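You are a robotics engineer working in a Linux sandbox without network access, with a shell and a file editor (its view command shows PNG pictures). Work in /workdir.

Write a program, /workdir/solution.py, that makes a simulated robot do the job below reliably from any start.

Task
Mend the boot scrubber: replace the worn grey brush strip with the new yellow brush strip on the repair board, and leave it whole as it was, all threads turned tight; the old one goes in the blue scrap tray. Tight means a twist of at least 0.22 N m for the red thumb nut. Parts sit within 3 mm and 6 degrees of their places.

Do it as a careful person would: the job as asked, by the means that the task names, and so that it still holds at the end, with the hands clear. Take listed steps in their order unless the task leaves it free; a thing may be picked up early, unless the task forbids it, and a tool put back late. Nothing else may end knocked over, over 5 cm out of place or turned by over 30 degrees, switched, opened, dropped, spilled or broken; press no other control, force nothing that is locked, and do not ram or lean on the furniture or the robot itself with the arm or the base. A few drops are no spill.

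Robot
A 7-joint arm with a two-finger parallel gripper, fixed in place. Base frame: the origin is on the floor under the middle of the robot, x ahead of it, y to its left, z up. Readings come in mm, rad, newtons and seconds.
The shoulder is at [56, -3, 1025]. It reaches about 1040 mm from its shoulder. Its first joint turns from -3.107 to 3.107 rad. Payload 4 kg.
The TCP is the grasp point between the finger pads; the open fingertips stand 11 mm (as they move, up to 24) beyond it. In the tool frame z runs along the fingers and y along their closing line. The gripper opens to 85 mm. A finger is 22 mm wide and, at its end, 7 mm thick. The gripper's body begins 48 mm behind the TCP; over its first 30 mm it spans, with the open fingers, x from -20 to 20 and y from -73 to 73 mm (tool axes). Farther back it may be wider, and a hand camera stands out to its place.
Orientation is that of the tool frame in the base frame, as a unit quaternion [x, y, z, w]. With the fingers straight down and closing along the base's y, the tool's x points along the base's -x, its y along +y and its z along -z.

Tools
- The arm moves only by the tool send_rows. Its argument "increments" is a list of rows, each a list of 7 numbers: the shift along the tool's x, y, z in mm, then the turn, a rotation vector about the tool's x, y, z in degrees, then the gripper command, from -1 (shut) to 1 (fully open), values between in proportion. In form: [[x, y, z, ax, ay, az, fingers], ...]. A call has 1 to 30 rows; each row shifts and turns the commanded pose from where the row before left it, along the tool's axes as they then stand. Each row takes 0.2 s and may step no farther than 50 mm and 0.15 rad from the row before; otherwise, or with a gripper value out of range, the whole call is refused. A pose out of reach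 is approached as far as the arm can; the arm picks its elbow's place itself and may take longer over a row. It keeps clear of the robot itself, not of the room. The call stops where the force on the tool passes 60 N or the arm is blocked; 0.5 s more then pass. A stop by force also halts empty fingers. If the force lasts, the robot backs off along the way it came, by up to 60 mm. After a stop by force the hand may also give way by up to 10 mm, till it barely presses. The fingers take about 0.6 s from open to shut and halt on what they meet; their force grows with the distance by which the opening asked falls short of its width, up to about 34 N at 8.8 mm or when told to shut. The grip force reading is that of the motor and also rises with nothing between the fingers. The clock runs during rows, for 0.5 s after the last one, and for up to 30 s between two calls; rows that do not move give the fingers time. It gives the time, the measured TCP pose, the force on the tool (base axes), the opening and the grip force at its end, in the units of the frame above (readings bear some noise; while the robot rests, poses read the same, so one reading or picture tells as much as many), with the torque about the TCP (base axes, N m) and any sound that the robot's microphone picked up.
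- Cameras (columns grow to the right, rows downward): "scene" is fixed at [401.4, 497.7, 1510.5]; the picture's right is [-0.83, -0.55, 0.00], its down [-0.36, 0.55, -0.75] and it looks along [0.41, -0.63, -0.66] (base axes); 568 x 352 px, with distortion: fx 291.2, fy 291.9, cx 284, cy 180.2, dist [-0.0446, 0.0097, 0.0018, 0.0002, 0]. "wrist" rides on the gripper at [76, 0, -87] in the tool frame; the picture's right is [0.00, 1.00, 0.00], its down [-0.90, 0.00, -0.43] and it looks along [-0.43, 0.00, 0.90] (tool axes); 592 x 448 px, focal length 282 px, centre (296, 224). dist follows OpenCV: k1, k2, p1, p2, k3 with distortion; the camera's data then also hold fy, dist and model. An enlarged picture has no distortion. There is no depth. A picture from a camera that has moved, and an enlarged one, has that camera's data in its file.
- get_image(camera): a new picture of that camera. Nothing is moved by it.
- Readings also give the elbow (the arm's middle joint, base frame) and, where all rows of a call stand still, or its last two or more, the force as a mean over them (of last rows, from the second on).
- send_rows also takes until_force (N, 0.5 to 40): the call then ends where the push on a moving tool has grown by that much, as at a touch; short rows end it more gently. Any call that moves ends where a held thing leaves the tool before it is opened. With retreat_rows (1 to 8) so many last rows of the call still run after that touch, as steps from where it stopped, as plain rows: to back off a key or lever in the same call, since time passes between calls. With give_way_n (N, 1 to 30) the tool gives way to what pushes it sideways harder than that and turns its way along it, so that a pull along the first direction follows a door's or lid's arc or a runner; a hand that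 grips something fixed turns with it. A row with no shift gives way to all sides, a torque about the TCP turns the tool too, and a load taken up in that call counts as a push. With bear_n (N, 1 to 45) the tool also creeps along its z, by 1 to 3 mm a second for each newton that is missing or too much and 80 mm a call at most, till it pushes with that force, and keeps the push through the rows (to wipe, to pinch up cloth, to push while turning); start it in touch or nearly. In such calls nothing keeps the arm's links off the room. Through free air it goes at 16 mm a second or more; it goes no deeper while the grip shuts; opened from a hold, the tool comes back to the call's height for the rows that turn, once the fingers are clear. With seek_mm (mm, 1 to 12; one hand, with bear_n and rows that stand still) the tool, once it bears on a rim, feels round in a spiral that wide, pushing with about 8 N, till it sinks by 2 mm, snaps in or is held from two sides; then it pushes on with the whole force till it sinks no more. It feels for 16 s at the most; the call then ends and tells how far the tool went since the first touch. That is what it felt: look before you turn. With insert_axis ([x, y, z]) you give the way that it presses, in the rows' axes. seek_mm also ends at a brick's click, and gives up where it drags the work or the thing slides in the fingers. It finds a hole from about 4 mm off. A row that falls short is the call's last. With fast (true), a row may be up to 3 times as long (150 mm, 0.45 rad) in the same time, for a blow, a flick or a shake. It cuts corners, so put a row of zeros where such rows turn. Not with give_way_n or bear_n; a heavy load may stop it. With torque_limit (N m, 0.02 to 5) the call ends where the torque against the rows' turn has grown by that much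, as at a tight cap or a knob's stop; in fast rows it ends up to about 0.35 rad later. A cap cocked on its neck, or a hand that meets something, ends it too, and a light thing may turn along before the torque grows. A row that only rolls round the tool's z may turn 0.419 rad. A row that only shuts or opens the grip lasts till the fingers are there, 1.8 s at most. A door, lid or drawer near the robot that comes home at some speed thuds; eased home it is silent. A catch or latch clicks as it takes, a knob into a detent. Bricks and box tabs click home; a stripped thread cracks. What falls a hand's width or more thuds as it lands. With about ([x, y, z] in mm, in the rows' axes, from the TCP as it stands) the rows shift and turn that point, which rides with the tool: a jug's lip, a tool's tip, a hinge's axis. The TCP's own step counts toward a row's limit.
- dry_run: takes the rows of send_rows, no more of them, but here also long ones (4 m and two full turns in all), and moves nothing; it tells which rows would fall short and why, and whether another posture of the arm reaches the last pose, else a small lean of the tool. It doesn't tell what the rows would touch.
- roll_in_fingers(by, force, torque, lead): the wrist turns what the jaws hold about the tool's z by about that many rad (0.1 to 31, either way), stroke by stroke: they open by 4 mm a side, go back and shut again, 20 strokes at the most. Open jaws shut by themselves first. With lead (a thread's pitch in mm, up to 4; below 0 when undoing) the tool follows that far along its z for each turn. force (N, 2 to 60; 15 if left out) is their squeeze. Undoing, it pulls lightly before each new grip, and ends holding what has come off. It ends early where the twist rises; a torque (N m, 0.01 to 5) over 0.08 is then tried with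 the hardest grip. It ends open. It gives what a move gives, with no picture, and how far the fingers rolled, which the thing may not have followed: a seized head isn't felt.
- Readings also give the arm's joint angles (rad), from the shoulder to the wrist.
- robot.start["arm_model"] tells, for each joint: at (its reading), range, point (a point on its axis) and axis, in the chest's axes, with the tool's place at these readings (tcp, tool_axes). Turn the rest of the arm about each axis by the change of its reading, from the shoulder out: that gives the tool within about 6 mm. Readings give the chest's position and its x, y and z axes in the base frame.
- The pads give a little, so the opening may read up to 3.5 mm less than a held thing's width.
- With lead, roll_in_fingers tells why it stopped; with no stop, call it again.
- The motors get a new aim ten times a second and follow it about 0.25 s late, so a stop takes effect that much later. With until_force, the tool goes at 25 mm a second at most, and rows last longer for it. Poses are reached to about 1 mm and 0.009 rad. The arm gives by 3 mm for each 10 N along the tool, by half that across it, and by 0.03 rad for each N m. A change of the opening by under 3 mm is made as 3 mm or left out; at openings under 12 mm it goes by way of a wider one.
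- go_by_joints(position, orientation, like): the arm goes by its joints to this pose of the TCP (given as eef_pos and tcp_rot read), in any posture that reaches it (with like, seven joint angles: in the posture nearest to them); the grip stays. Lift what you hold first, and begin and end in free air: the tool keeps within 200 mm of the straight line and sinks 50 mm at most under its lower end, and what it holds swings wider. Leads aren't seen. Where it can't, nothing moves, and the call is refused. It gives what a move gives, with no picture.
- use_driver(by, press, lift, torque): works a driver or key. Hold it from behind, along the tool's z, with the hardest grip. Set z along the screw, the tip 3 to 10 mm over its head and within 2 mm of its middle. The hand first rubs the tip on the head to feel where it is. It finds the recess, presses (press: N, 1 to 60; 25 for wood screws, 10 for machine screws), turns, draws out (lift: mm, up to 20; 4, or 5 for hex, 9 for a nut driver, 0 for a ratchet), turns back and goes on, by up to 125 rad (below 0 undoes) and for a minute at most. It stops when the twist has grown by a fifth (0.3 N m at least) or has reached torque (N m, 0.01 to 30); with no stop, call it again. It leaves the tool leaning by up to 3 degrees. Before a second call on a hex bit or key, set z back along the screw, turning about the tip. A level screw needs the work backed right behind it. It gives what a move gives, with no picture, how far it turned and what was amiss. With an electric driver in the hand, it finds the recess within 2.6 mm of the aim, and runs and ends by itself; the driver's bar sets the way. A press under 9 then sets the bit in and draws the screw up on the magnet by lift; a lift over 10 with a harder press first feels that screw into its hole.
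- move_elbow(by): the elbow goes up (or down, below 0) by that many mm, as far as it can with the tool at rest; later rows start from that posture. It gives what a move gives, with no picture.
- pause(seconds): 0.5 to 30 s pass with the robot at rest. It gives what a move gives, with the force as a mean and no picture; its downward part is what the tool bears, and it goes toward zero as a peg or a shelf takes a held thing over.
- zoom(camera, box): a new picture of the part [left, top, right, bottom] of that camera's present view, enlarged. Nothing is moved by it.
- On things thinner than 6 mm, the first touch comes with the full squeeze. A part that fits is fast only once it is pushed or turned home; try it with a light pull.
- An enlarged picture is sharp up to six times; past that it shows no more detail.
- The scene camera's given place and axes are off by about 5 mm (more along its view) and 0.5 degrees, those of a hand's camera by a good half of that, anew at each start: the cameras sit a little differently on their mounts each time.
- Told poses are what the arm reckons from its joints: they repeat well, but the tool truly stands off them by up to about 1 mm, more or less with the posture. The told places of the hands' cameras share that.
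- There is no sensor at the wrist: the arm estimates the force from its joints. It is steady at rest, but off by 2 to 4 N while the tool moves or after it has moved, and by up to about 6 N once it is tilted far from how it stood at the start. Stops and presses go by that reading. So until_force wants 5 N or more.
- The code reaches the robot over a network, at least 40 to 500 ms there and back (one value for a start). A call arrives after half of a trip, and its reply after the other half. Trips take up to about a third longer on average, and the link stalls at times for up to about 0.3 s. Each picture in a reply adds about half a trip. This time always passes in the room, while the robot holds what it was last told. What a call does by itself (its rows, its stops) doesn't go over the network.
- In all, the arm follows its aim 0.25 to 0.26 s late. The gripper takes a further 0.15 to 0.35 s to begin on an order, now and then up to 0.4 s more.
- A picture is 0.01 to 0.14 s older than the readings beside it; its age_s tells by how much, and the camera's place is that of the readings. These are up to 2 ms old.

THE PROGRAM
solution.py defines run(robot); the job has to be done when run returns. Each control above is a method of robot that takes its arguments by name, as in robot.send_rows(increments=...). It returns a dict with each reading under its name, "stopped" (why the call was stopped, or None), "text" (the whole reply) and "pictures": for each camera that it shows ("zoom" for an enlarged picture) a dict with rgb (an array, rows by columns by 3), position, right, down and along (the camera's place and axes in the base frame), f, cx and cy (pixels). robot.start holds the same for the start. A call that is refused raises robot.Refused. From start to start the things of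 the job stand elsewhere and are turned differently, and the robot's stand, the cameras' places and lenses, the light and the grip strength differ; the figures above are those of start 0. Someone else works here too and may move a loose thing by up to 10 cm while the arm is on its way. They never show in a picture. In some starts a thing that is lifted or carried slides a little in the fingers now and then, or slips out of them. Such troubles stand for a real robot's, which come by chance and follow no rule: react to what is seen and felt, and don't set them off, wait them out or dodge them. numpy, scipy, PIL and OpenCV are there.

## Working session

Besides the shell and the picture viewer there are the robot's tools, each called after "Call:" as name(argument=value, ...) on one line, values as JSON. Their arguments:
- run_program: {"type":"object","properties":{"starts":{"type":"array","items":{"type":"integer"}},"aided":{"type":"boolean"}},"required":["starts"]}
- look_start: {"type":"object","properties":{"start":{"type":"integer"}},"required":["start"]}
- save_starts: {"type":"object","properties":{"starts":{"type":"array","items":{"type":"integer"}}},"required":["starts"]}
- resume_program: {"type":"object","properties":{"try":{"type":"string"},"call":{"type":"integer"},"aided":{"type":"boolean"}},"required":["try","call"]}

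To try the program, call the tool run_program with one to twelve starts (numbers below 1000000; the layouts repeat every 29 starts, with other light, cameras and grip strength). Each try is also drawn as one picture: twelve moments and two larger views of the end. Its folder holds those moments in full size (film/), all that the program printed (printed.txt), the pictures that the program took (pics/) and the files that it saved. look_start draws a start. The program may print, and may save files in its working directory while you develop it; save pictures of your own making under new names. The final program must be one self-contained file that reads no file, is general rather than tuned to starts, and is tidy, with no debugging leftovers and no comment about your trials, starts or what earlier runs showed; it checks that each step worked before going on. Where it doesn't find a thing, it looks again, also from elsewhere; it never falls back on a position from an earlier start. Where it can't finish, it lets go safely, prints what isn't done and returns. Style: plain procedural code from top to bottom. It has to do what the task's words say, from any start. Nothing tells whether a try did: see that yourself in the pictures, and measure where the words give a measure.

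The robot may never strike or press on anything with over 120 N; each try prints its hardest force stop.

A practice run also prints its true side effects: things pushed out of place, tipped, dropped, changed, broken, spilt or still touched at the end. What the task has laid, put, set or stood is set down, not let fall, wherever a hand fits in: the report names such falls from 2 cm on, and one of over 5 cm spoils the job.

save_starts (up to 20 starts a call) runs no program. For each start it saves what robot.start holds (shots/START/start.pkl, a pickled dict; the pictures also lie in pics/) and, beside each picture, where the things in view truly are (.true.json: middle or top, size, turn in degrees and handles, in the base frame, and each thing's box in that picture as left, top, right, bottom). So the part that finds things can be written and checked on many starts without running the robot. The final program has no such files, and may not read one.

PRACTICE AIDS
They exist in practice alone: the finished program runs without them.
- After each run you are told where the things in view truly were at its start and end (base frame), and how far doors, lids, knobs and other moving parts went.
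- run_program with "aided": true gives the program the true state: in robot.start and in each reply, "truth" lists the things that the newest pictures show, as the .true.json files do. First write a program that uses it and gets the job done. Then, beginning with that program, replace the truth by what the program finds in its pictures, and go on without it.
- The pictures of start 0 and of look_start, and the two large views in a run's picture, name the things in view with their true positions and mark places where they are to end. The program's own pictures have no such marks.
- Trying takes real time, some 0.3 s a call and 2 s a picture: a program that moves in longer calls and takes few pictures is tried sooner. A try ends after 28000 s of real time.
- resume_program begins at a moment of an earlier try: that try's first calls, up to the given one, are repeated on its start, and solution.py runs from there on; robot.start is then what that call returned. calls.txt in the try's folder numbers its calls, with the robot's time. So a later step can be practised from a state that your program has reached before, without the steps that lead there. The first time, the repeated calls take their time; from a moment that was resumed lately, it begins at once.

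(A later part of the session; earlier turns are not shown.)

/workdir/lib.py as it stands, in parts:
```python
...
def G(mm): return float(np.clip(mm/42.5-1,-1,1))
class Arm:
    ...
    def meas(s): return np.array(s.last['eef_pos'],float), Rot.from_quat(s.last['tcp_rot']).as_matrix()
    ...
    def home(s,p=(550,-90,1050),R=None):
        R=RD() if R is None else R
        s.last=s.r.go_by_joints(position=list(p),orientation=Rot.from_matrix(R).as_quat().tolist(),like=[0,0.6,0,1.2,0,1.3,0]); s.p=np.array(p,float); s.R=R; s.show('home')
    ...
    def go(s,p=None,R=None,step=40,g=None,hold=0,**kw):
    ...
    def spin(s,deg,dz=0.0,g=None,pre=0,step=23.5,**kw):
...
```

View /workdir/tmp/a.png

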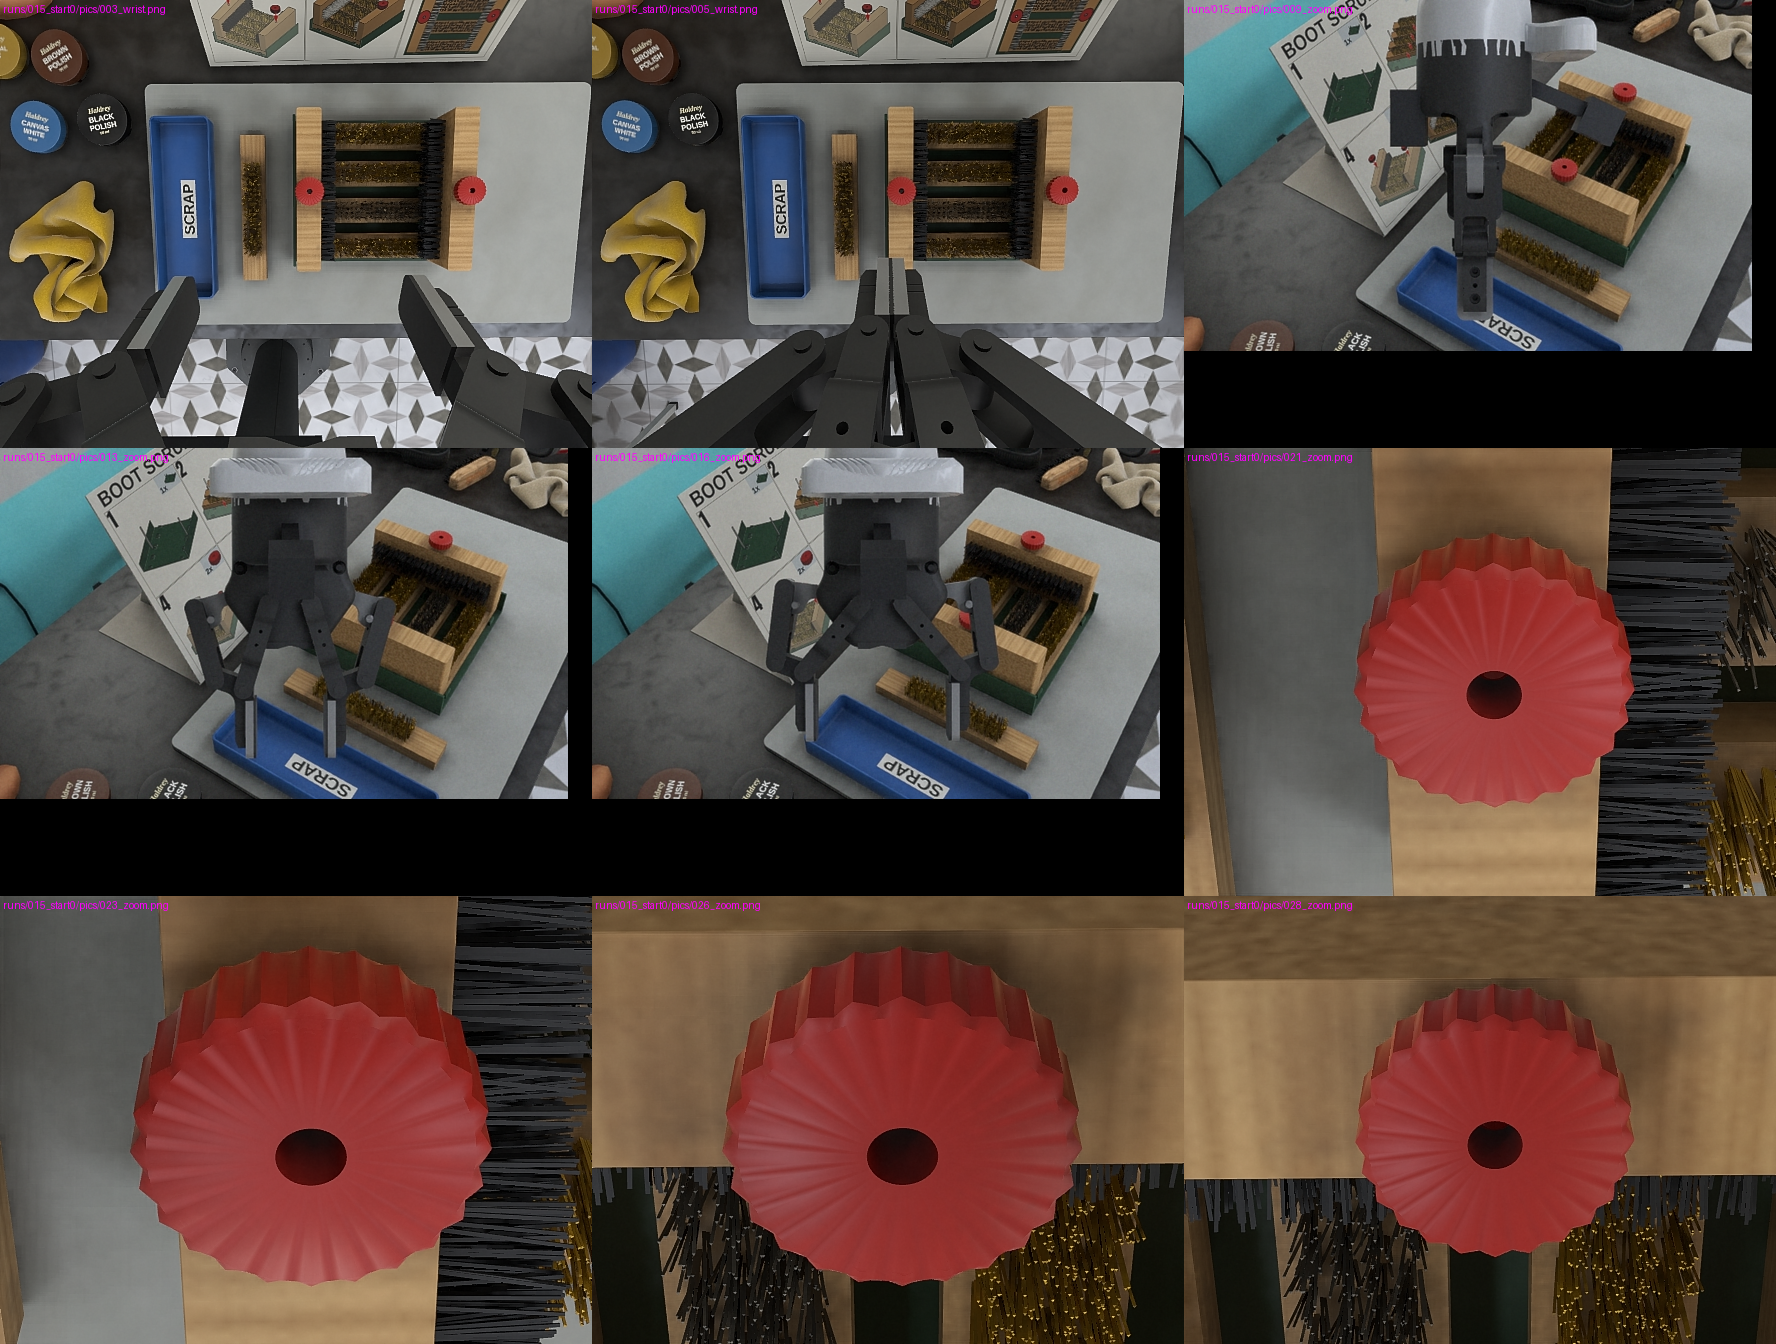

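```bash
cd /workdir; cat > aided.py <<'E'
import sys,json; sys.path.insert(0,'/workdir')
import numpy as np, pickle
from scipy.spatial.transform import Rotation as Rot
from lib import Arm,G
def TR(yaw=0.0,lean=0.0):
    return Rot.from_euler('ZY',[yaw,-lean],degrees=True).as_matrix()@np.diag([1.,-1,-1])
V=lambda *a: np.array(a,float)
LOG=[]
def run(robot):
    a=Arm(robot); T={}
    def shot(tag,P=None,half=50):
        if P is None: r=robot.get_image(camera='wrist'); pic=r['pictures']['wrist']
        else:
            p,R=a.meas(); d=R.T@(P-p)-[76.6,0,-87.6]; al=d@[-.431,0,.902]
            u,v=296+282.1*d[1]/al,224+282.1*(d@[-.902,0,-.431])/al
            u=np.clip(u,half*1.32,592-half*1.32); v=np.clip(v,half,448-half)
            r=robot.zoom(camera='wrist',box=[int(u-half*1.32),int(v-half),int(u+half*1.32),int(v+half)]); pic=r['pictures']['zoom']
        T['t']=r['truth']
        LOG.append(dict(tag=tag,pic=pic,truth=r['truth'],eef=a.last['eef_pos'],q=a.last['tcp_rot'],opening=a.last['opening']))
        print('SHOT',tag,a.last['time'],[(t['name'][:9],t['centre'],t['yaw'],t['tilt']) for t in r['truth'] if 'centre' in t and any(k in t['name'] for k in('strip','side b','nut','frame','tray')) and not (t['name'].startswith('yellow') and t['centre'][2]==786 and t['yaw']==-90 and abs(t['centre'][0]-S[0]+27)>5)])
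    def near(name,P):
        return min((t for t in T['t'] if name in t['name'] and 'centre' in t),key=lambda t:np.linalg.norm(V(*t['centre'])-P))
    def held(w):
        if not abs(a.last['opening']-w)<4: raise RuntimeError('lost')
    def turn(p,y0,y1,**kw):
        a.spin(-(y1-y0),-(p[2]-a.p[2]),**kw)
    try:
        S=V(0,0,0)
        a.home((600,-80,1100),TR(0,20)); shot('survey')
        S=V(*near('frame',S)['centre']); S[2]=0
        studs={-1:S+[0,-95,0],1:S+[0,95,0]}
        for sd in (1,-1):
            N=studs[sd]+[0,0,874]
            for yaw,lean,off in ((0,20,(-30,0,60)),(80,0,(0,0,14)),(-80,0,(0,0,14))):
                a.go([*(N+off)[:2],max(a.p[2],890)]) if off[2]>50 and a.p[2]<920 else None
                a.go(N+off,TR(yaw,lean),hold=1); shot(f'cal{sd}',N)
            a.go(N+[-60,0,45],TR(0,10))
        a.go(S+[-70,0,960],TR(0,20),hold=1); shot('frame0')
        npark={-1:S+[-165,-45,0],1:S+[-165,45,0]}; bpark={-1:S+[-60,-185,0],1:S+[-60,-260,0]}
        for sd in (-1,1):
            N=studs[sd]; az=np.degrees(np.arctan2(N[1],N[0]-60))
            a.go(N+[-60,0,915],TR(az),g=G(48)); a.go(N+[0,0,895]); a.spin(165); a.go(N+[0,0,883],step=10)
            for i in range(10):
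                a.go(g=-1); a.spin(-330,-330/360); p=a.p.copy(); z=a.last['eef_pos'][2]
                if i>=5:
                    a.go(p+[0,0,5],step=2,until_force=7)
                    if a.last['eef_pos'][2]>z+2.5: break
                    a.go(p)
                a.go(g=G(46)); a.spin(330)
            a.go(N+[0,0,896]); a.go(N+[-60,0,896],step=20); a.spin(165+az); shot('nut_held'); held(34)
            a.go(npark[sd]+[0,0,896],TR(0),step=30); a.go(npark[sd]+[0,0,792],step=30); held(34); a.go(npark[sd]+[0,0,778],step=2,until_force=5)
            a.go(g=G(48)); a.go(npark[sd]+[0,0,915])
        for sd in (-1,1):
            N=studs[sd]
            a.go(N+[0,0,925],TR(0,15),g=G(46),hold=1); shot('brush_on'); shot('stud_in_brush',N+[0,0,866])
            a.go(N+[0,0,866],step=20); a.go(g=-1)
            a.go(N+[0,0,956],step=10); shot('brush_held'); held(30)
            a.go(bpark[sd]+[0,0,956],step=30); held(30); a.go(bpark[sd]+[0,0,848],step=30); shot('brush_held_low'); held(30); a.go(bpark[sd]+[0,0,830],step=2,until_force=5)
            a.go(g=G(46)); a.go(bpark[sd]+[0,0,925])
        a.go(S+[-70,0,960],TR(0,20),hold=1); shot('frame1')
        for sd in (-1,1):
            a.go(studs[sd]+[0,0,925],TR(0,15),hold=1); shot('stud',studs[sd]+[0,0,866])
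        a.go(S+[-90,220,990],TR(0,20),hold=1); shot('side_survey')
        tray=near('blue scrap',S); TP=V(*tray['centre']); TP[2]=0; ty=(tray['yaw']+180)%180-90
        W=S+[-27,0,0]; sy=-90 if S[1]<0 else 90
        a.go(W+[0,0,920],TR(sy,15),g=G(44),hold=1); shot('worn_hover')
        a.go(W+[0,0,830],step=30); a.go(W+[0,0,797],step=4,until_force=8); a.go(g=-1); shot('worn_grip')
        a.go(W+[0,0,915],step=15); shot('worn_held'); held(36)
        a.go(TP+[0,0,915],TR(ty,15),step=30); shot('over_tray'); held(36)
        tray=near('blue scrap',S); TP=V(*tray['centre']); TP[2]=0; ty=(tray['yaw']+180)%180-90
        a.go(TP+[0,0,915],TR(ty,15),step=30)
        a.go(TP+[0,0,805],step=30); held(36); a.go(TP+[0,0,785],step=2,until_force=5); a.go(g=G(46)); a.go(TP+[0,0,925])
        a.go(S+[-90,170,990],TR(0,20),hold=1); shot('side_survey2')
        new=[t for t in T['t'] if t['name'].startswith('yellow b') and t['centre'][2]<780][0]
        for k in range(2):
            P=V(*new['centre']); P[2]=0; ny=(new['yaw']+90)%180-90
            a.go(P+[0,0,890],TR(ny,15),g=G(48),hold=1); shot('new_hover')
            new=[t for t in T['t'] if t['name'].startswith('yellow b') and t['centre'][2]<780][0]
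            if np.linalg.norm(V(*new['centre'])[:2]-P[:2])<2: break
        a.go(P+[0,0,820],step=30); a.go(P+[0,0,789],step=4,until_force=8); a.go(g=-1); shot('new_grip')
        a.go(P+[0,0,915],step=25); held(36)
        a.go(W+[0,0,915],TR(sy,15),step=30); a.go(W+[0,0,845],step=25,hold=1); shot('new_held'); held(36)
        shot('new_held_zoom',a.p+TR(sy)[:,0]*95-[0,0,12],70)
        a.go(W+[0,0,790],step=2.5,until_force=6); shot('new_in')
        a.go(g=G(44)); a.go(W+[0,0,920],step=25)
        a.go(S+[-70,0,960],TR(0,20),hold=1); shot('frame2')
        for sd in (1,-1):
            N=studs[sd]; B=bpark[sd]
            a.go(B+[-20,0,960],TR(0,20),g=G(46),hold=1); shot('park_survey')
            a.go(B+[0,0,900],TR(0,15),hold=1); shot('brush_parked')
            t=near('side b',B+[0,-10*sd,795]); c=V(*t['centre'])+[0,10*sd,0]; c[2]=0
            if np.linalg.norm(c-B)>3: raise RuntimeError('brush moved')
            a.go(B+[0,0,840],step=20); a.go(g=-1); a.go(B+[0,0,956],step=30); held(30)
            a.go(N+[0,0,956],step=30,hold=1); shot('brush_held2'); held(30)
            shot('brush_held_zoom',a.p+[50,0,-9],150)
            for dx,dy in ((0,0),(1.5,0),(-1.5,0),(0,1.5),(0,-1.5)):
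                a.go(N+[dx,dy,951]); a.go(N+[dx,dy,938],step=1.5,until_force=6)
                if not a.last['stopped']: break
            else: raise RuntimeError('no hole')
            a.go(N+[0,0,858],step=5,until_force=8); a.go(g=G(46)); a.go(N+[0,0,925],hold=1); shot('stud_in_brush2',N+[0,0,866])
        for sd in (-1,1):
            N=studs[sd]; B=npark[sd]; az=np.degrees(np.arctan2(N[1],N[0]-60))
            a.go(B+[0,0,915],TR(0),g=G(48),hold=1); shot('nut_parked')
            t=near('nut',B+[0,0,767]); c=V(*t['centre']); c[2]=0
            if np.linalg.norm(c-B)>3: raise RuntimeError('nut moved')
            a.go(B+[0,0,830],hold=1); shot('nut_parked_zoom',B+[0,0,776])
            a.go(B+[0,0,785],step=20); a.go(g=-1); a.go(B+[0,0,896],step=30); a.go(N+[-60,0,896],TR(az),step=30); a.spin(-165); a.go(N+[0,0,896],step=20,hold=1); held(34)
            shot('nut_held_zoom',a.p-[0,0,9])
            for dx,dy in ((0,0),(1,0),(-1,0),(0,1),(0,-1),(1,1),(-1,1),(1,-1),(-1,-1)):
                a.go(N+[dx,dy,895]); a.go(N+[dx,dy,884],step=1.5,until_force=6)
                if a.last['eef_pos'][2]<890: break
            else: raise RuntimeError('no nut hole')
            a.go(a.p-[0,0,0.7])
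            for i in range(12):
                r=a.spin(330,330/360,torque_limit=0.32)
                if r['stopped']: break
                a.go(g=G(46)); a.spin(-330); a.go(g=-1)
            a.spin(30,step=3,torque_limit=0.3) if a.last['joint angles'][6]>-2.4 else None
            a.go(g=G(46)); a.go(N+[0,0,895]); a.go(N+[-60,0,915]); a.spin(-np.degrees(-a.last['joint angles'][6])); shot('nut_done')
        a.go(S+[-70,0,960],TR(0,20),hold=1); shot('frame3')
    except RuntimeError as e:
        print('FAILED',e); robot.pause(seconds=1); shot('fail'); a.go([a.p[0]-40,a.p[1],960],TR(0,20)); shot('fail2'); robot.get_image(camera='scene')
    finally:
        pickle.dump(LOG,open('log.pkl','wb'))
E
cp aided.py solution.py
```

```text
(no output)
```

Call:
run_program(starts=[0,1,3,4,7,9,13,20,22,23,26,28], aided=true)

```text
start 0: the program ran to its end; ended at 628 s after 298 calls; force stops 0; side effects: bs pan was pushed out of place; picture: runs/016_start0/film.png
truly, at the start (base frame, mm): yellow brush strip middle [569.0, -190.0, 786.0], turned -90.0 degrees; yellow brush strip middle [625.0, -15.0, 778.0], turned 0.0 degrees; yellow brush strip middle [677.0, -190.0, 786.0], turned -90.0 degrees; yellow brush strip middle [731.0, -190.0, 786.0], turned -90.0 degrees; black side brush middle [650.0, -105.0, 821.0], turned -90.0 degrees; black side brush middle [650.0, -275.0, 821.0], turned 90.0 degrees; red thumb nut middle [650.0, -95.0, 865.0], turned -90.0 degrees; red thumb nut middle [650.0, -285.0, 865.0], turned -90.0 degrees; worn grey brush strip middle [623.0, -190.0, 785.0], turned -90.0 degrees; scrap tray top [625.0, 88.0, 763.0], turned -90.0 degrees
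truly, at the end (base frame, mm): yellow brush strip middle [627.0, -198.0, 786.0], turned -69.0 degrees; yellow brush strip middle [680.0, -177.0, 791.0], turned -67.0 degrees; yellow brush strip middle [728.0, -159.0, 786.0], turned -69.0 degrees; yellow brush strip middle [778.0, -140.0, 786.0], turned -69.0 degrees; black side brush middle [673.0, -90.0, 822.0], turned -69.0 degrees; black side brush middle [734.0, -248.0, 829.0], turned 111.0 degrees; red thumb nut middle [654.0, -56.0, 775.0], turned -159.0 degrees; red thumb nut middle [618.0, -309.0, 767.0], turned 152.0 degrees; worn grey brush strip middle [623.0, 87.0, 781.0], turned 0.0 degrees; scrap tray top [625.0, 88.0, 763.0], turned -90.0 degrees; repair board middle [625.0, -190.0, 754.0], turned -90.0 degrees; boot scrubber frame middle [703.0, -169.0, 813.0], turned -69.0 degrees; blue scrap tray middle [625.0, 88.0, 774.0], turned -90.0 degrees; boot scrubber leaflet middle [949.0, -156.0, 883.0], turned -87.0 degrees
.0] T [0.41, 0.07, -0.03] open 46.8 0.0 []
      j7 2.363
go [650.  -95.  878.6] t 618.0 pos [648.5, -96.7, 881.7] q [0.208, 0.978, -0.002, 0.002] F [-1.5, -4.9, 5.5] T [0.28, 0.0, -0.08] open 0.0 24.1 ['mean force: [-0.91, -5.08, 4.5]']
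spin 32.4 t 619.4 pos [650.0, -92.9, 881.8] q [0.474, 0.881, 0.0, 0.001] F [-1.1, -2.5, 0.7] T [0.51, -0.16, -0.02] open 0.0 24.0 ['stopped in row 2: the held thing left the tool; the commanded pose is now the measured one']
      j7 1.976
spin 30.0 t 622.0 pos [650.0, -94.0, 881.6] q [0.685, 0.729, -0.001, -0.001] F [-1.3, -1.7, -1.6] T [0.27, -0.24, -0.06] open 0.0 27.4 []
      j7 1.517
go [650.  -95.  878.5] t 623.2 pos [650.4, -93.6, 881.2] q [0.687, 0.727, -0.001, 0.0] F [-0.1, -2.7, 0.0] T [0.34, -0.02, -0.13] open 46.3 0.2 ['mean force: [-1.18, -2.16, -0.5]']
go [650. -95. 895.] t 623.9 pos [649.8, -93.6, 897.7] q [0.687, 0.727, -0.001, 0.0] F [0.6, -2.7, 0.6] T [0.35, 0.18, -0.17] open 46.3 0.1 []
go [590. -95. 915.] t 624.9 pos [590.1, -94.0, 917.7] q [0.688, 0.726, 0.0, 0.001] F [1.4, -1.4, -0.9] T [0.2, 0.19, -0.05] open 46.3 0.1 []
spin 86.0 t 626.5 pos [590.6, -92.8, 917.9] q [0.998, 0.064, 0.001, 0.0] F [0.2, -3.4, -0.1] T [0.58, 0.15, -0.11] open 46.3 0.1 []
      j7 0.62
SHOT nut_done 626.5 [('yellow br', [627.0, -198.0, 786.0], -69.0, 0), ('yellow br', [680.0, -177.0, 791.0], -67.0, 2), ('yellow br', [728.0, -159.0, 786.0], -69.0, 0), ('yellow br', [778.0, -140.0, 786.0], -69.0, 0), ('black sid', [673.0, -90.0, 822.0], -69.0, 1), ('black sid', [734.0, -248.0, 829.0], 111.0, 2), ('red thumb', [654.0, -56.0, 775.0], -159.0, 90), ('red thumb', [618.0, -309.0, 767.0], 152.0, 180), ('worn grey', [623.0, 87.0, 781.0], 0.0, 0), ('boot scru', [703.0, -169.0, 813.0], -69.0, 0), ('blue scra', [625.0, 88.0, 774.0], -90.0, 0)]
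go [ 580. -190.  960.] t 628.0 pos [579.3, -188.7, 963.5] q [0.985, -0.001, 0.172, 0.003] F [-0.9, -0.8, -0.9] T [0.1, -0.24, 0.07] open 46.3 0.1 []
SHOT frame3 628.0 [('yellow br', [627.0, -198.0, 786.0], -69.0, 0), ('yellow br', [680.0, -177.0, 791.0], -67.0, 2), ('yellow br', [728.0, -159.0, 786.0], -69.0, 0), ('yellow br', [778.0, -140.0, 786.0], -69.0, 0), ('black sid', [673.0, -90.0, 822.0], -69.0, 1), ('black sid', [734.0, -248.0, 829.0], 111.0, 2), ('red thumb', [654.0, -56.0, 775.0], -159.0, 90), ('red thumb', [618.0, -309.0, 767.0], 152.0, 180), ('worn grey', [623.0, 87.0, 781.0], 0.0, 0), ('boot scru', [703.0, -169.0, 813.0], -69.0, 0), ('blue scra', [625.0, 88.0, 774.0], -90.0, 0)]

start 1: the program ran to its end; ended at 358 s after 166 calls; force stops 0; side effects: bs strip1 is still touched; picture: runs/016_start1/film.png
truly, at the start (base frame, mm): yellow brush strip middle [519.0, -40.0, 786.0], turned -90.0 degrees; yellow brush strip middle [584.0, 129.0, 778.0], turned -167.0 degrees; yellow brush strip middle [627.0, -40.0, 786.0], turned -90.0 degrees; yellow brush strip middle [681.0, -40.0, 786.0], turned -90.0 degrees; black side brush middle [600.0, 44.0, 821.0], turned -90.0 degrees; black side brush middle [600.0, -125.0, 821.0], turned 90.0 degrees; red thumb nut middle [600.0, 55.0, 865.0], turned -90.0 degrees; red thumb nut middle [600.0, -135.0, 865.0], turned -90.0 degrees; worn grey brush strip middle [573.0, -40.0, 785.0], turned -90.0 degrees; scrap tray top [575.0, 238.0, 763.0], turned -90.0 degrees; boot scrubber frame middle [600.0, -40.0, 813.0], turned -90.0 degrees; repair board middle [575.0, -40.0, 754.0], turned -90.0 degrees
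truly, at the end (base frame, mm): yellow brush strip middle [518.0, -40.0, 786.0], turned -90.0 degrees; yellow brush strip middle [608.0, 128.0, 941.0], turned 179.0 degrees; yellow brush strip middle [626.0, -40.0, 786.0], turned -90.0 degrees; yellow brush strip middle [680.0, -40.0, 786.0], turned -90.0 degrees; black side brush middle [538.0, -311.0, 795.0], turned -90.0 degrees; black side brush middle [539.0, -215.0, 795.0], turned 90.0 degrees; red thumb nut middle [434.0, 4.0, 767.0], turned -106.0 degrees; red thumb nut middle [433.0, -86.0, 767.0], turned -89.0 degrees; worn grey brush strip middle [573.0, 239.0, 781.0], turned 0.0 degrees; scrap tray top [575.0, 238.0, 763.0], turned -90.0 degrees; blue scrap tray middle [575.0, 238.0, 774.0], turned -90.0 degrees; boot scrubber frame middle [599.0, -40.0, 813.0], turned -90.0 degrees; repair board middle [575.0, -40.0, 754.0], turned -90.0 degrees; black polish lid middle [710.0, 360.0, 764.0], turned -80.0 degrees; black polish tin middle [710.0, 360.0, 758.0], turned -80.0 degrees; yellow duster middle [498.0, 429.0, 767.0], its own corners [[406.0, 463.0, 751.0], [409.0, 380.0, 759.0], [590.0, 427.0, 751.0], [509.0, 534.0, 751.0]], 28% lying open
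', [584.0, 129.0, 778.0], -167.0, 0), ('black sid', [538.0, -311.0, 795.0], -90.0, 0), ('black sid', [539.0, -215.0, 795.0], 90.0, 0), ('red thumb', [434.0, 4.0, 767.0], -106.0, 0), ('red thumb', [433.0, -86.0, 767.0], -89.0, 0), ('worn grey', [573.0, 239.0, 781.0], 0.0, 0), ('blue scra', [575.0, 238.0, 774.0], -90.0, 0), ('boot scru', [599.0, -40.0, 813.0], -90.0, 0)]
go [584. 129. 820.] t 348.6 pos [581.9, 128.4, 819.6] q [0.985, 0.112, 0.129, -0.015] F [0.8, -2.1, 1.6] T [0.31, -0.02, -0.06] open 49.2 0.1 []
go [584. 129. 789.] t 351.0 pos [582.7, 128.0, 799.8] q [0.985, 0.111, 0.132, -0.011] F [-0.1, -2.2, 2.4] T [0.19, -0.17, -0.16] open 47.6 1.2 ["stopped in row 8: the force on the tool changed by as much as was asked; the commanded pose now lies on the row's line, as far along as the tool got"]
go [584.  129.  799.8] t 352.6 pos [583.1, 127.1, 802.4] q [0.985, 0.111, 0.13, -0.009] F [0.7, -2.3, 5.6] T [0.03, -0.04, -0.19] open 28.1 38.9 ['mean force: [0.46, -2.61, 5.36]']
SHOT new_grip 352.6 [('yellow br', [645.0, 140.0, 778.0], -168.0, 0), ('black sid', [538.0, -311.0, 795.0], -90.0, 0), ('black sid', [539.0, -215.0, 795.0], 90.0, 0), ('red thumb', [434.0, 4.0, 767.0], -106.0, 0), ('red thumb', [433.0, -86.0, 767.0], -89.0, 0), ('worn grey', [573.0, 239.0, 781.0], 0.0, 0), ('blue scra', [575.0, 238.0, 774.0], -90.0, 0), ('boot scru', [599.0, -40.0, 813.0], -90.0, 0)]
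go [584. 129. 915.] t 354.6 pos [581.9, 128.9, 915.0] q [0.985, 0.113, 0.128, -0.011] F [-1.7, -1.7, -1.6] T [0.28, -0.2, -0.25] open 28.1 38.8 []
FAILED lost
SHOT fail 354.6 [('yellow br', [644.0, 142.0, 890.0], -168.0, 1), ('black sid', [538.0, -311.0, 795.0], -90.0, 0), ('black sid', [539.0, -215.0, 795.0], 90.0, 0), ('red thumb', [434.0, 4.0, 767.0], -106.0, 0), ('red thumb', [433.0, -86.0, 767.0], -89.0, 0), ('worn grey', [573.0, 239.0, 781.0], 0.0, 0), ('blue scra', [575.0, 238.0, 774.0], -90.0, 0), ('boot scru', [599.0, -40.0, 813.0], -90.0, 0)]
go [544. 129. 960.] t 357.7 pos [542.4, 128.9, 959.4] q [0.985, 0.002, 0.173, 0.0] F [1.2, -0.9, -1.1] T [0.18, 0.11, -0.13] open 28.1 38.5 []
SHOT fail2 357.7 [('yellow br', [608.0, 128.0, 941.0], 179.0, 5), ('black sid', [538.0, -311.0, 795.0], -90.0, 0), ('black sid', [539.0, -215.0, 795.0], 90.0, 0), ('red thumb', [434.0, 4.0, 767.0], -106.0, 0), ('red thumb', [433.0, -86.0, 767.0], -89.0, 0), ('worn grey', [573.0, 239.0, 781.0], 0.0, 0), ('blue scra', [575.0, 238.0, 774.0], -90.0, 0), ('boot scru', [599.0, -40.0, 813.0], -90.0, 0)]

start 3: the program ran to its end; ended at 386 s after 166 calls; force stops 0; side effects: bs strip1 is still touched; picture: runs/016_start3/film.png
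truly, at the start (base frame, mm): yellow brush strip middle [569.0, -40.0, 786.0], turned -90.0 degrees; yellow brush strip middle [604.0, 111.0, 778.0], turned -178.0 degrees; yellow brush strip middle [677.0, -40.0, 786.0], turned -90.0 degrees; yellow brush strip middle [731.0, -40.0, 786.0], turned -90.0 degrees; black side brush middle [650.0, 44.0, 821.0], turned -90.0 degrees; black side brush middle [650.0, -125.0, 821.0], turned 90.0 degrees; red thumb nut middle [650.0, 55.0, 865.0], turned -90.0 degrees; red thumb nut middle [650.0, -135.0, 865.0], turned -90.0 degrees; worn grey brush strip middle [623.0, -40.0, 785.0], turned -90.0 degrees; scrap tray top [625.0, 238.0, 763.0], turned -90.0 degrees; blue scrap tray middle [625.0, 238.0, 774.0], turned -90.0 degrees; yellow duster middle [548.0, 429.0, 767.0], its own corners [[456.0, 463.0, 751.0], [459.0, 380.0, 759.0], [640.0, 427.0, 751.0], [559.0, 534.0, 751.0]], 28% lying open
truly, at the end (base frame, mm): yellow brush strip middle [568.0, -41.0, 786.0], turned -90.0 degrees; yellow brush strip middle [567.0, 110.0, 921.0], turned -180.0 degrees; yellow brush strip middle [677.0, -41.0, 786.0], turned -90.0 degrees; yellow brush strip middle [731.0, -41.0, 786.0], turned -90.0 degrees; black side brush middle [589.0, -311.0, 795.0], turned -90.0 degrees; black side brush middle [590.0, -216.0, 795.0], turned 90.0 degrees; red thumb nut middle [484.0, 3.0, 767.0], turned -105.0 degrees; red thumb nut middle [483.0, -86.0, 767.0], turned -91.0 degrees; worn grey brush strip middle [623.0, 235.0, 781.0], turned 0.0 degrees; scrap tray top [625.0, 237.0, 763.0], turned -90.0 degrees; blue scrap tray middle [625.0, 237.0, 774.0], turned -90.0 degrees; boot scrubber frame middle [650.0, -41.0, 813.0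], turned -90.0 degrees; repair board middle [625.0, -41.0, 754.0], turned -90.0 degrees; black polish lid middle [760.0, 360.0, 764.0], turned -80.0 degrees; yellow duster middle [548.0, 429.0, 767.0], its own corners [[456.0, 463.0, 751.0], [459.0, 380.0, 759.0], [640.0, 427.0, 751.0], [559.0, 534.0, 751.0]], 28% lying open; black polish tin middle [760.0, 360.0, 758.0], turned -80.0 degrees
br', [604.0, 110.0, 778.0], -178.0, 0), ('black sid', [589.0, -311.0, 795.0], -90.0, 0), ('black sid', [590.0, -216.0, 795.0], 90.0, 0), ('red thumb', [484.0, 3.0, 767.0], -105.0, 0), ('red thumb', [483.0, -86.0, 767.0], -91.0, 0), ('worn grey', [623.0, 235.0, 781.0], 0.0, 0), ('blue scra', [625.0, 237.0, 774.0], -90.0, 0), ('boot scru', [650.0, -41.0, 813.0], -90.0, 0)]
go [604. 110. 820.] t 375.6 pos [601.9, 108.8, 820.5] q [0.991, 0.019, 0.129, 0.001] F [0.9, 0.4, -0.1] T [-0.13, 0.15, -0.31] open 49.2 0.0 []
go [604. 110. 789.] t 377.2 pos [602.3, 109.4, 816.8] q [0.991, 0.019, 0.129, 0.002] F [-0.3, 1.2, -1.1] T [-0.26, -0.05, -0.14] open 49.2 0.7 ["stopped in row 4: the force on the tool changed by as much as was asked; the commanded pose now lies on the row's line, as far along as the tool got"]
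go [604.  110.  816.8] t 378.8 pos [602.3, 109.6, 817.3] q [0.991, 0.019, 0.13, 0.002] F [-0.1, 0.7, 0.5] T [-0.26, 0.05, -0.06] open 30.0 39.3 ['mean force: [-0.12, 0.8, -0.71]']
SHOT new_grip 378.8 [('yellow br', [604.0, 109.0, 779.0], -178.0, 1), ('black sid', [589.0, -311.0, 795.0], -90.0, 0), ('black sid', [590.0, -216.0, 795.0], 90.0, 0), ('red thumb', [484.0, 3.0, 767.0], -105.0, 0), ('red thumb', [483.0, -86.0, 767.0], -91.0, 0), ('worn grey', [623.0, 235.0, 781.0], 0.0, 0), ('blue scra', [625.0, 237.0, 774.0], -90.0, 0), ('boot scru', [650.0, -41.0, 813.0], -90.0, 0)]
go [604. 110. 915.] t 380.9 pos [602.4, 109.2, 914.7] q [0.991, 0.019, 0.13, 0.001] F [-0.5, 2.1, -1.6] T [-0.67, -0.31, -0.37] open 30.0 38.8 []
FAILED lost
SHOT fail 380.9 [('yellow br', [604.0, 109.0, 876.0], -178.0, 1), ('black sid', [589.0, -311.0, 795.0], -90.0, 0), ('black sid', [590.0, -216.0, 795.0], 90.0, 0), ('red thumb', [484.0, 3.0, 767.0], -105.0, 0), ('red thumb', [483.0, -86.0, 767.0], -91.0, 0), ('worn grey', [623.0, 235.0, 781.0], 0.0, 0), ('blue scra', [625.0, 237.0, 774.0], -90.0, 0), ('boot scru', [650.0, -41.0, 813.0], -90.0, 0)]
go [564. 110. 960.] t 384.5 pos [562.2, 109.4, 959.5] q [0.985, 0.003, 0.171, 0.0] F [1.7, -1.2, -1.6] T [0.11, 0.05, -0.15] open 30.0 39.1 []
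SHOT fail2 384.5 [('yellow br', [567.0, 109.0, 921.0], -180.0, 5), ('black sid', [589.0, -311.0, 795.0], -90.0, 0), ('black sid', [590.0, -216.0, 795.0], 90.0, 0), ('red thumb', [484.0, 3.0, 767.0], -105.0, 0), ('red thumb', [483.0, -86.0, 767.0], -91.0, 0), ('worn grey', [623.0, 235.0, 781.0], 0.0, 0), ('blue scra', [625.0, 237.0, 774.0], -90.0, 0), ('boot scru', [650.0, -41.0, 813.0], -90.0, 0)]

start 4: the program ran to its end; ended at 303 s after 115 calls; force stops 0; side effects: none; picture: runs/016_start4/film.png
truly, at the start (base frame, mm): yellow brush strip middle [619.0, -190.0, 786.0], turned -90.0 degrees; yellow brush strip middle [596.0, -2.0, 778.0], turned -6.0 degrees; yellow brush strip middle [727.0, -190.0, 786.0], turned -90.0 degrees; yellow brush strip middle [781.0, -190.0, 786.0], turned -90.0 degrees; black side brush middle [700.0, -106.0, 821.0], turned -90.0 degrees; black side brush middle [700.0, -275.0, 821.0], turned 90.0 degrees; red thumb nut middle [700.0, -95.0, 865.0], turned -90.0 degrees; red thumb nut middle [700.0, -285.0, 865.0], turned -90.0 degrees; worn grey brush strip middle [673.0, -190.0, 785.0], turned -90.0 degrees; scrap tray top [675.0, 88.0, 763.0], turned -90.0 degrees; repair board middle [675.0, -190.0, 754.0], turned -90.0 degrees; boot scrubber frame middle [700.0, -190.0, 813.0], turned -90.0 degrees
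truly, at the end (base frame, mm): yellow brush strip middle [619.0, -191.0, 786.0], turned -90.0 degrees; yellow brush strip middle [596.0, -3.0, 778.0], turned -6.0 degrees; yellow brush strip middle [727.0, -191.0, 786.0], turned -90.0 degrees; yellow brush strip middle [781.0, -191.0, 786.0], turned -90.0 degrees; black side brush middle [700.0, -106.0, 821.0], turned -90.0 degrees; black side brush middle [700.0, -276.0, 821.0], turned 90.0 degrees; red thumb nut middle [534.0, -147.0, 767.0], turned -99.0 degrees; red thumb nut middle [534.0, -237.0, 767.0], turned -76.0 degrees; worn grey brush strip middle [673.0, -191.0, 785.0], turned -90.0 degrees; scrap tray top [675.0, 87.0, 763.0], turned -90.0 degrees; boot scrubber frame middle [700.0, -191.0, 813.0], turned -90.0 degrees; repair board middle [675.0, -191.0, 754.0], turned -90.0 degrees; boot scrubber leaflet middle [1015.0, -185.0, 883.0], turned -93.0 degrees; black-bristled shoe brush middle [781.0, -631.0, 768.0], turned -108.0 degrees; blue scrap tray middle [675.0, 87.0, 774.0], turned -90.0 degrees; beige rag middle [642.0, -669.0, 767.0], its own corners [[653.0, -675.0, 753.0], [725.0, -716.0, 753.0], [574.0, -772.0, 757.0], [570.0, -629.0, 753.0]], 38% lying open
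0), ('worn grey', [673.0, -191.0, 785.0], -90.0, 0), ('boot scru', [700.0, -191.0, 813.0], -90.0, 0), ('blue scra', [675.0, 87.0, 774.0], -90.0, 0)]
SHOT stud_in_brush 292.8 [('yellow br', [596.0, -3.0, 778.0], -6.0, 0), ('black sid', [700.0, -106.0, 821.0], -90.0, 0), ('black sid', [700.0, -275.0, 821.0], 90.0, 0), ('red thumb', [534.0, -147.0, 767.0], -99.0, 0), ('red thumb', [534.0, -237.0, 767.0], -76.0, 0), ('worn grey', [673.0, -191.0, 785.0], -90.0, 0), ('boot scru', [700.0, -191.0, 813.0], -90.0, 0), ('blue scra', [675.0, 87.0, 774.0], -90.0, 0)]
go [ 700. -285.  866.] t 294.6 pos [699.5, -286.2, 867.1] q [0.992, 0.001, 0.129, 0.002] F [1.1, -1.2, -0.5] T [0.14, 0.36, -0.12] open 45.2 0.0 []
go [ 700. -285.  866.] t 296.3 pos [699.4, -286.0, 866.6] q [0.992, 0.001, 0.129, 0.003] F [1.8, 0.1, -0.3] T [0.0, 0.5, -0.05] open 30.0 34.5 ['mean force: [1.23, -0.6, 0.01]']
go [ 700. -285.  956.] t 298.9 pos [699.6, -285.8, 957.3] q [0.992, 0.0, 0.129, 0.003] F [-0.3, 0.6, 1.3] T [-0.1, 0.12, -0.08] open 0.0 28.1 ['stopped in row 9: the held thing left the tool; the commanded pose is now the measured one']
SHOT brush_held 298.9 [('yellow br', [596.0, -3.0, 778.0], -6.0, 0), ('black sid', [700.0, -106.0, 821.0], -90.0, 0), ('black sid', [700.0, -276.0, 821.0], 90.0, 0), ('red thumb', [534.0, -147.0, 767.0], -99.0, 0), ('red thumb', [534.0, -237.0, 767.0], -76.0, 0), ('worn grey', [673.0, -191.0, 785.0], -90.0, 0), ('boot scru', [700.0, -191.0, 813.0], -90.0, 0), ('blue scra', [675.0, 87.0, 774.0], -90.0, 0)]
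FAILED lost
SHOT fail 298.9 [('yellow br', [596.0, -3.0, 778.0], -6.0, 0), ('black sid', [700.0, -106.0, 821.0], -90.0, 0), ('black sid', [700.0, -276.0, 821.0], 90.0, 0), ('red thumb', [534.0, -147.0, 767.0], -99.0, 0), ('red thumb', [534.0, -237.0, 767.0], -76.0, 0), ('worn grey', [673.0, -191.0, 785.0], -90.0, 0), ('boot scru', [700.0, -191.0, 813.0], -90.0, 0), ('blue scra', [675.0, 87.0, 774.0], -90.0, 0)]
go [ 660. -285.  960.] t 302.5 pos [659.5, -285.2, 960.5] q [0.985, 0.001, 0.173, 0.004] F [1.3, -2.4, -0.4] T [0.32, 0.28, -0.12] open 0.0 28.2 []
SHOT fail2 302.5 [('yellow br', [596.0, -3.0, 778.0], -6.0, 0), ('black sid', [700.0, -106.0, 821.0], -90.0, 0), ('black sid', [700.0, -276.0, 821.0], 90.0, 0), ('red thumb', [534.0, -147.0, 767.0], -99.0, 0), ('red thumb', [534.0, -237.0, 767.0], -76.0, 0), ('worn grey', [673.0, -191.0, 785.0], -90.0, 0), ('boot scru', [700.0, -191.0, 813.0], -90.0, 0), ('blue scra', [675.0, 87.0, 774.0], -90.0, 0)]

start 7: the program ran to its end; ended at 575 s after 267 calls; force stops 0; side effects: none; picture: runs/016_start7/film.png
truly, at the start (base frame, mm): yellow brush strip middle [669.0, -90.0, 786.0], turned -90.0 degrees; yellow brush strip middle [637.0, 82.0, 778.0], turned -11.0 degrees; yellow brush strip middle [777.0, -90.0, 786.0], turned -90.0 degrees; yellow brush strip middle [831.0, -90.0, 786.0], turned -90.0 degrees; black side brush middle [750.0, -6.0, 821.0], turned -90.0 degrees; black side brush middle [750.0, -175.0, 821.0], turned 90.0 degrees; red thumb nut middle [750.0, 5.0, 865.0], turned -90.0 degrees; red thumb nut middle [750.0, -185.0, 865.0], turned -90.0 degrees; worn grey brush strip middle [723.0, -90.0, 785.0], turned -90.0 degrees; scrap tray top [725.0, 188.0, 763.0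], turned -90.0 degrees
truly, at the end (base frame, mm): yellow brush strip middle [667.0, -91.0, 786.0], turned -90.0 degrees; yellow brush strip middle [722.0, -90.0, 786.0], turned -90.0 degrees; yellow brush strip middle [776.0, -90.0, 786.0], turned -90.0 degrees; yellow brush strip middle [830.0, -90.0, 786.0], turned -90.0 degrees; black side brush middle [750.0, -6.0, 821.0], turned -90.0 degrees; black side brush middle [749.0, -174.0, 821.0], turned 89.0 degrees; red thumb nut middle [611.0, 37.0, 767.0], turned -108.0 degrees; red thumb nut middle [749.0, -185.0, 865.0], turned 13.0 degrees; worn grey brush strip middle [724.0, 188.0, 781.0], turned 0.0 degrees; scrap tray top [725.0, 188.0, 763.0], turned -90.0 degrees; boot scrubber frame middle [749.0, -90.0, 813.0], turned -90.0 degrees; repair board middle [724.0, -90.0, 754.0], turned -90.0 degrees; blue scrap tray middle [725.0, 188.0, 774.0], turned -90.0 degrees; boot scrubber leaflet middle [1062.0, -56.0, 883.0], turned -97.0 degrees; black polish lid middle [860.0, 310.0, 764.0], turned -80.0 degrees; black polish tin middle [860.0, 310.0, 758.0], turned -80.0 degrees
724.0, 188.0, 781.0], 0.0, 0), ('boot scru', [749.0, -90.0, 813.0], -90.0, 0), ('blue scra', [725.0, 188.0, 774.0], -90.0, 0)]
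go [585. -45. 830.] t 558.3 pos [582.9, -45.8, 828.3] q [1.0, 0.003, -0.002, 0.0] F [-0.1, 0.2, 0.7] T [-0.08, 0.02, 0.18] open 46.5 0.0 []
SHOT nut_parked_zoom 558.3 [('yellow br', [722.0, -90.0, 786.0], -90.0, 0), ('black sid', [750.0, -6.0, 821.0], -90.0, 0), ('black sid', [749.0, -174.0, 821.0], 89.0, 0), ('red thumb', [598.0, -5.0, 767.0], -100.0, 0), ('red thumb', [749.0, -185.0, 865.0], 13.0, 0), ('worn grey', [724.0, 188.0, 781.0], 0.0, 0), ('boot scru', [749.0, -90.0, 813.0], -90.0, 0), ('blue scra', [725.0, 188.0, 774.0], -90.0, 0)]
go [585. -45. 785.] t 559.5 pos [583.3, -46.3, 783.4] q [1.0, 0.003, -0.002, 0.0] F [0.7, 0.3, 0.7] T [-0.13, 0.09, 0.18] open 46.5 0.1 []
go [585. -45. 785.] t 560.9 pos [583.2, -46.2, 783.5] q [1.0, 0.003, -0.002, 0.001] F [0.4, 0.4, 0.2] T [-0.09, 0.08, 0.17] open 0.0 22.9 ['mean force: [0.43, 0.35, 0.33]']
go [585. -45. 896.] t 562.4 pos [582.8, -46.4, 895.5] q [1.0, 0.004, 0.0, 0.001] F [0.1, -0.5, 0.7] T [-0.03, 0.1, 0.21] open 0.0 23.2 []
go [690.   5. 896.] t 563.9 pos [687.5, 4.7, 894.4] q [1.0, 0.004, -0.001, 0.001] F [0.5, 0.1, 0.3] T [-0.03, 0.17, 0.18] open 0.0 23.1 []
spin -165.0 t 567.1 pos [688.1, 4.4, 895.8] q [0.124, 0.992, -0.002, 0.002] F [0.3, -0.5, 0.6] T [0.01, 0.1, 0.14] open 0.0 22.7 []
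      j7 2.4
go [750.   5. 896.] t 568.5 pos [747.8, 5.0, 894.8] q [0.124, 0.992, -0.001, 0.002] F [0.1, -0.5, 0.5] T [0.01, 0.13, 0.13] open 0.0 23.1 []
FAILED lost
SHOT fail 568.5 [('yellow br', [722.0, -90.0, 786.0], -90.0, 0), ('black sid', [750.0, -6.0, 821.0], -90.0, 0), ('black sid', [749.0, -174.0, 821.0], 89.0, 0), ('red thumb', [611.0, 37.0, 767.0], -108.0, 0), ('red thumb', [749.0, -185.0, 865.0], 13.0, 0), ('worn grey', [724.0, 188.0, 781.0], 0.0, 0), ('boot scru', [749.0, -90.0, 813.0], -90.0, 0), ('blue scra', [725.0, 188.0, 774.0], -90.0, 0)]
go [710.   5. 960.] t 575.3 pos [707.9, 4.4, 958.4] q [0.984, 0.002, 0.176, 0.001] F [1.2, -0.7, -1.3] T [0.0, 0.09, 0.18] open 0.0 22.4 []
SHOT fail2 575.3 [('yellow br', [722.0, -90.0, 786.0], -90.0, 0), ('black sid', [750.0, -6.0, 821.0], -90.0, 0), ('black sid', [749.0, -174.0, 821.0], 89.0, 0), ('red thumb', [611.0, 37.0, 767.0], -108.0, 0), ('red thumb', [749.0, -185.0, 865.0], 13.0, 0), ('worn grey', [724.0, 188.0, 781.0], 0.0, 0), ('boot scru', [749.0, -90.0, 813.0], -90.0, 0), ('blue scra', [725.0, 188.0, 774.0], -90.0, 0)]

start 9: the program ran to its end; ended at 660 s after 294 calls; force stops 0; side effects: none; picture: runs/016_start9/film.png
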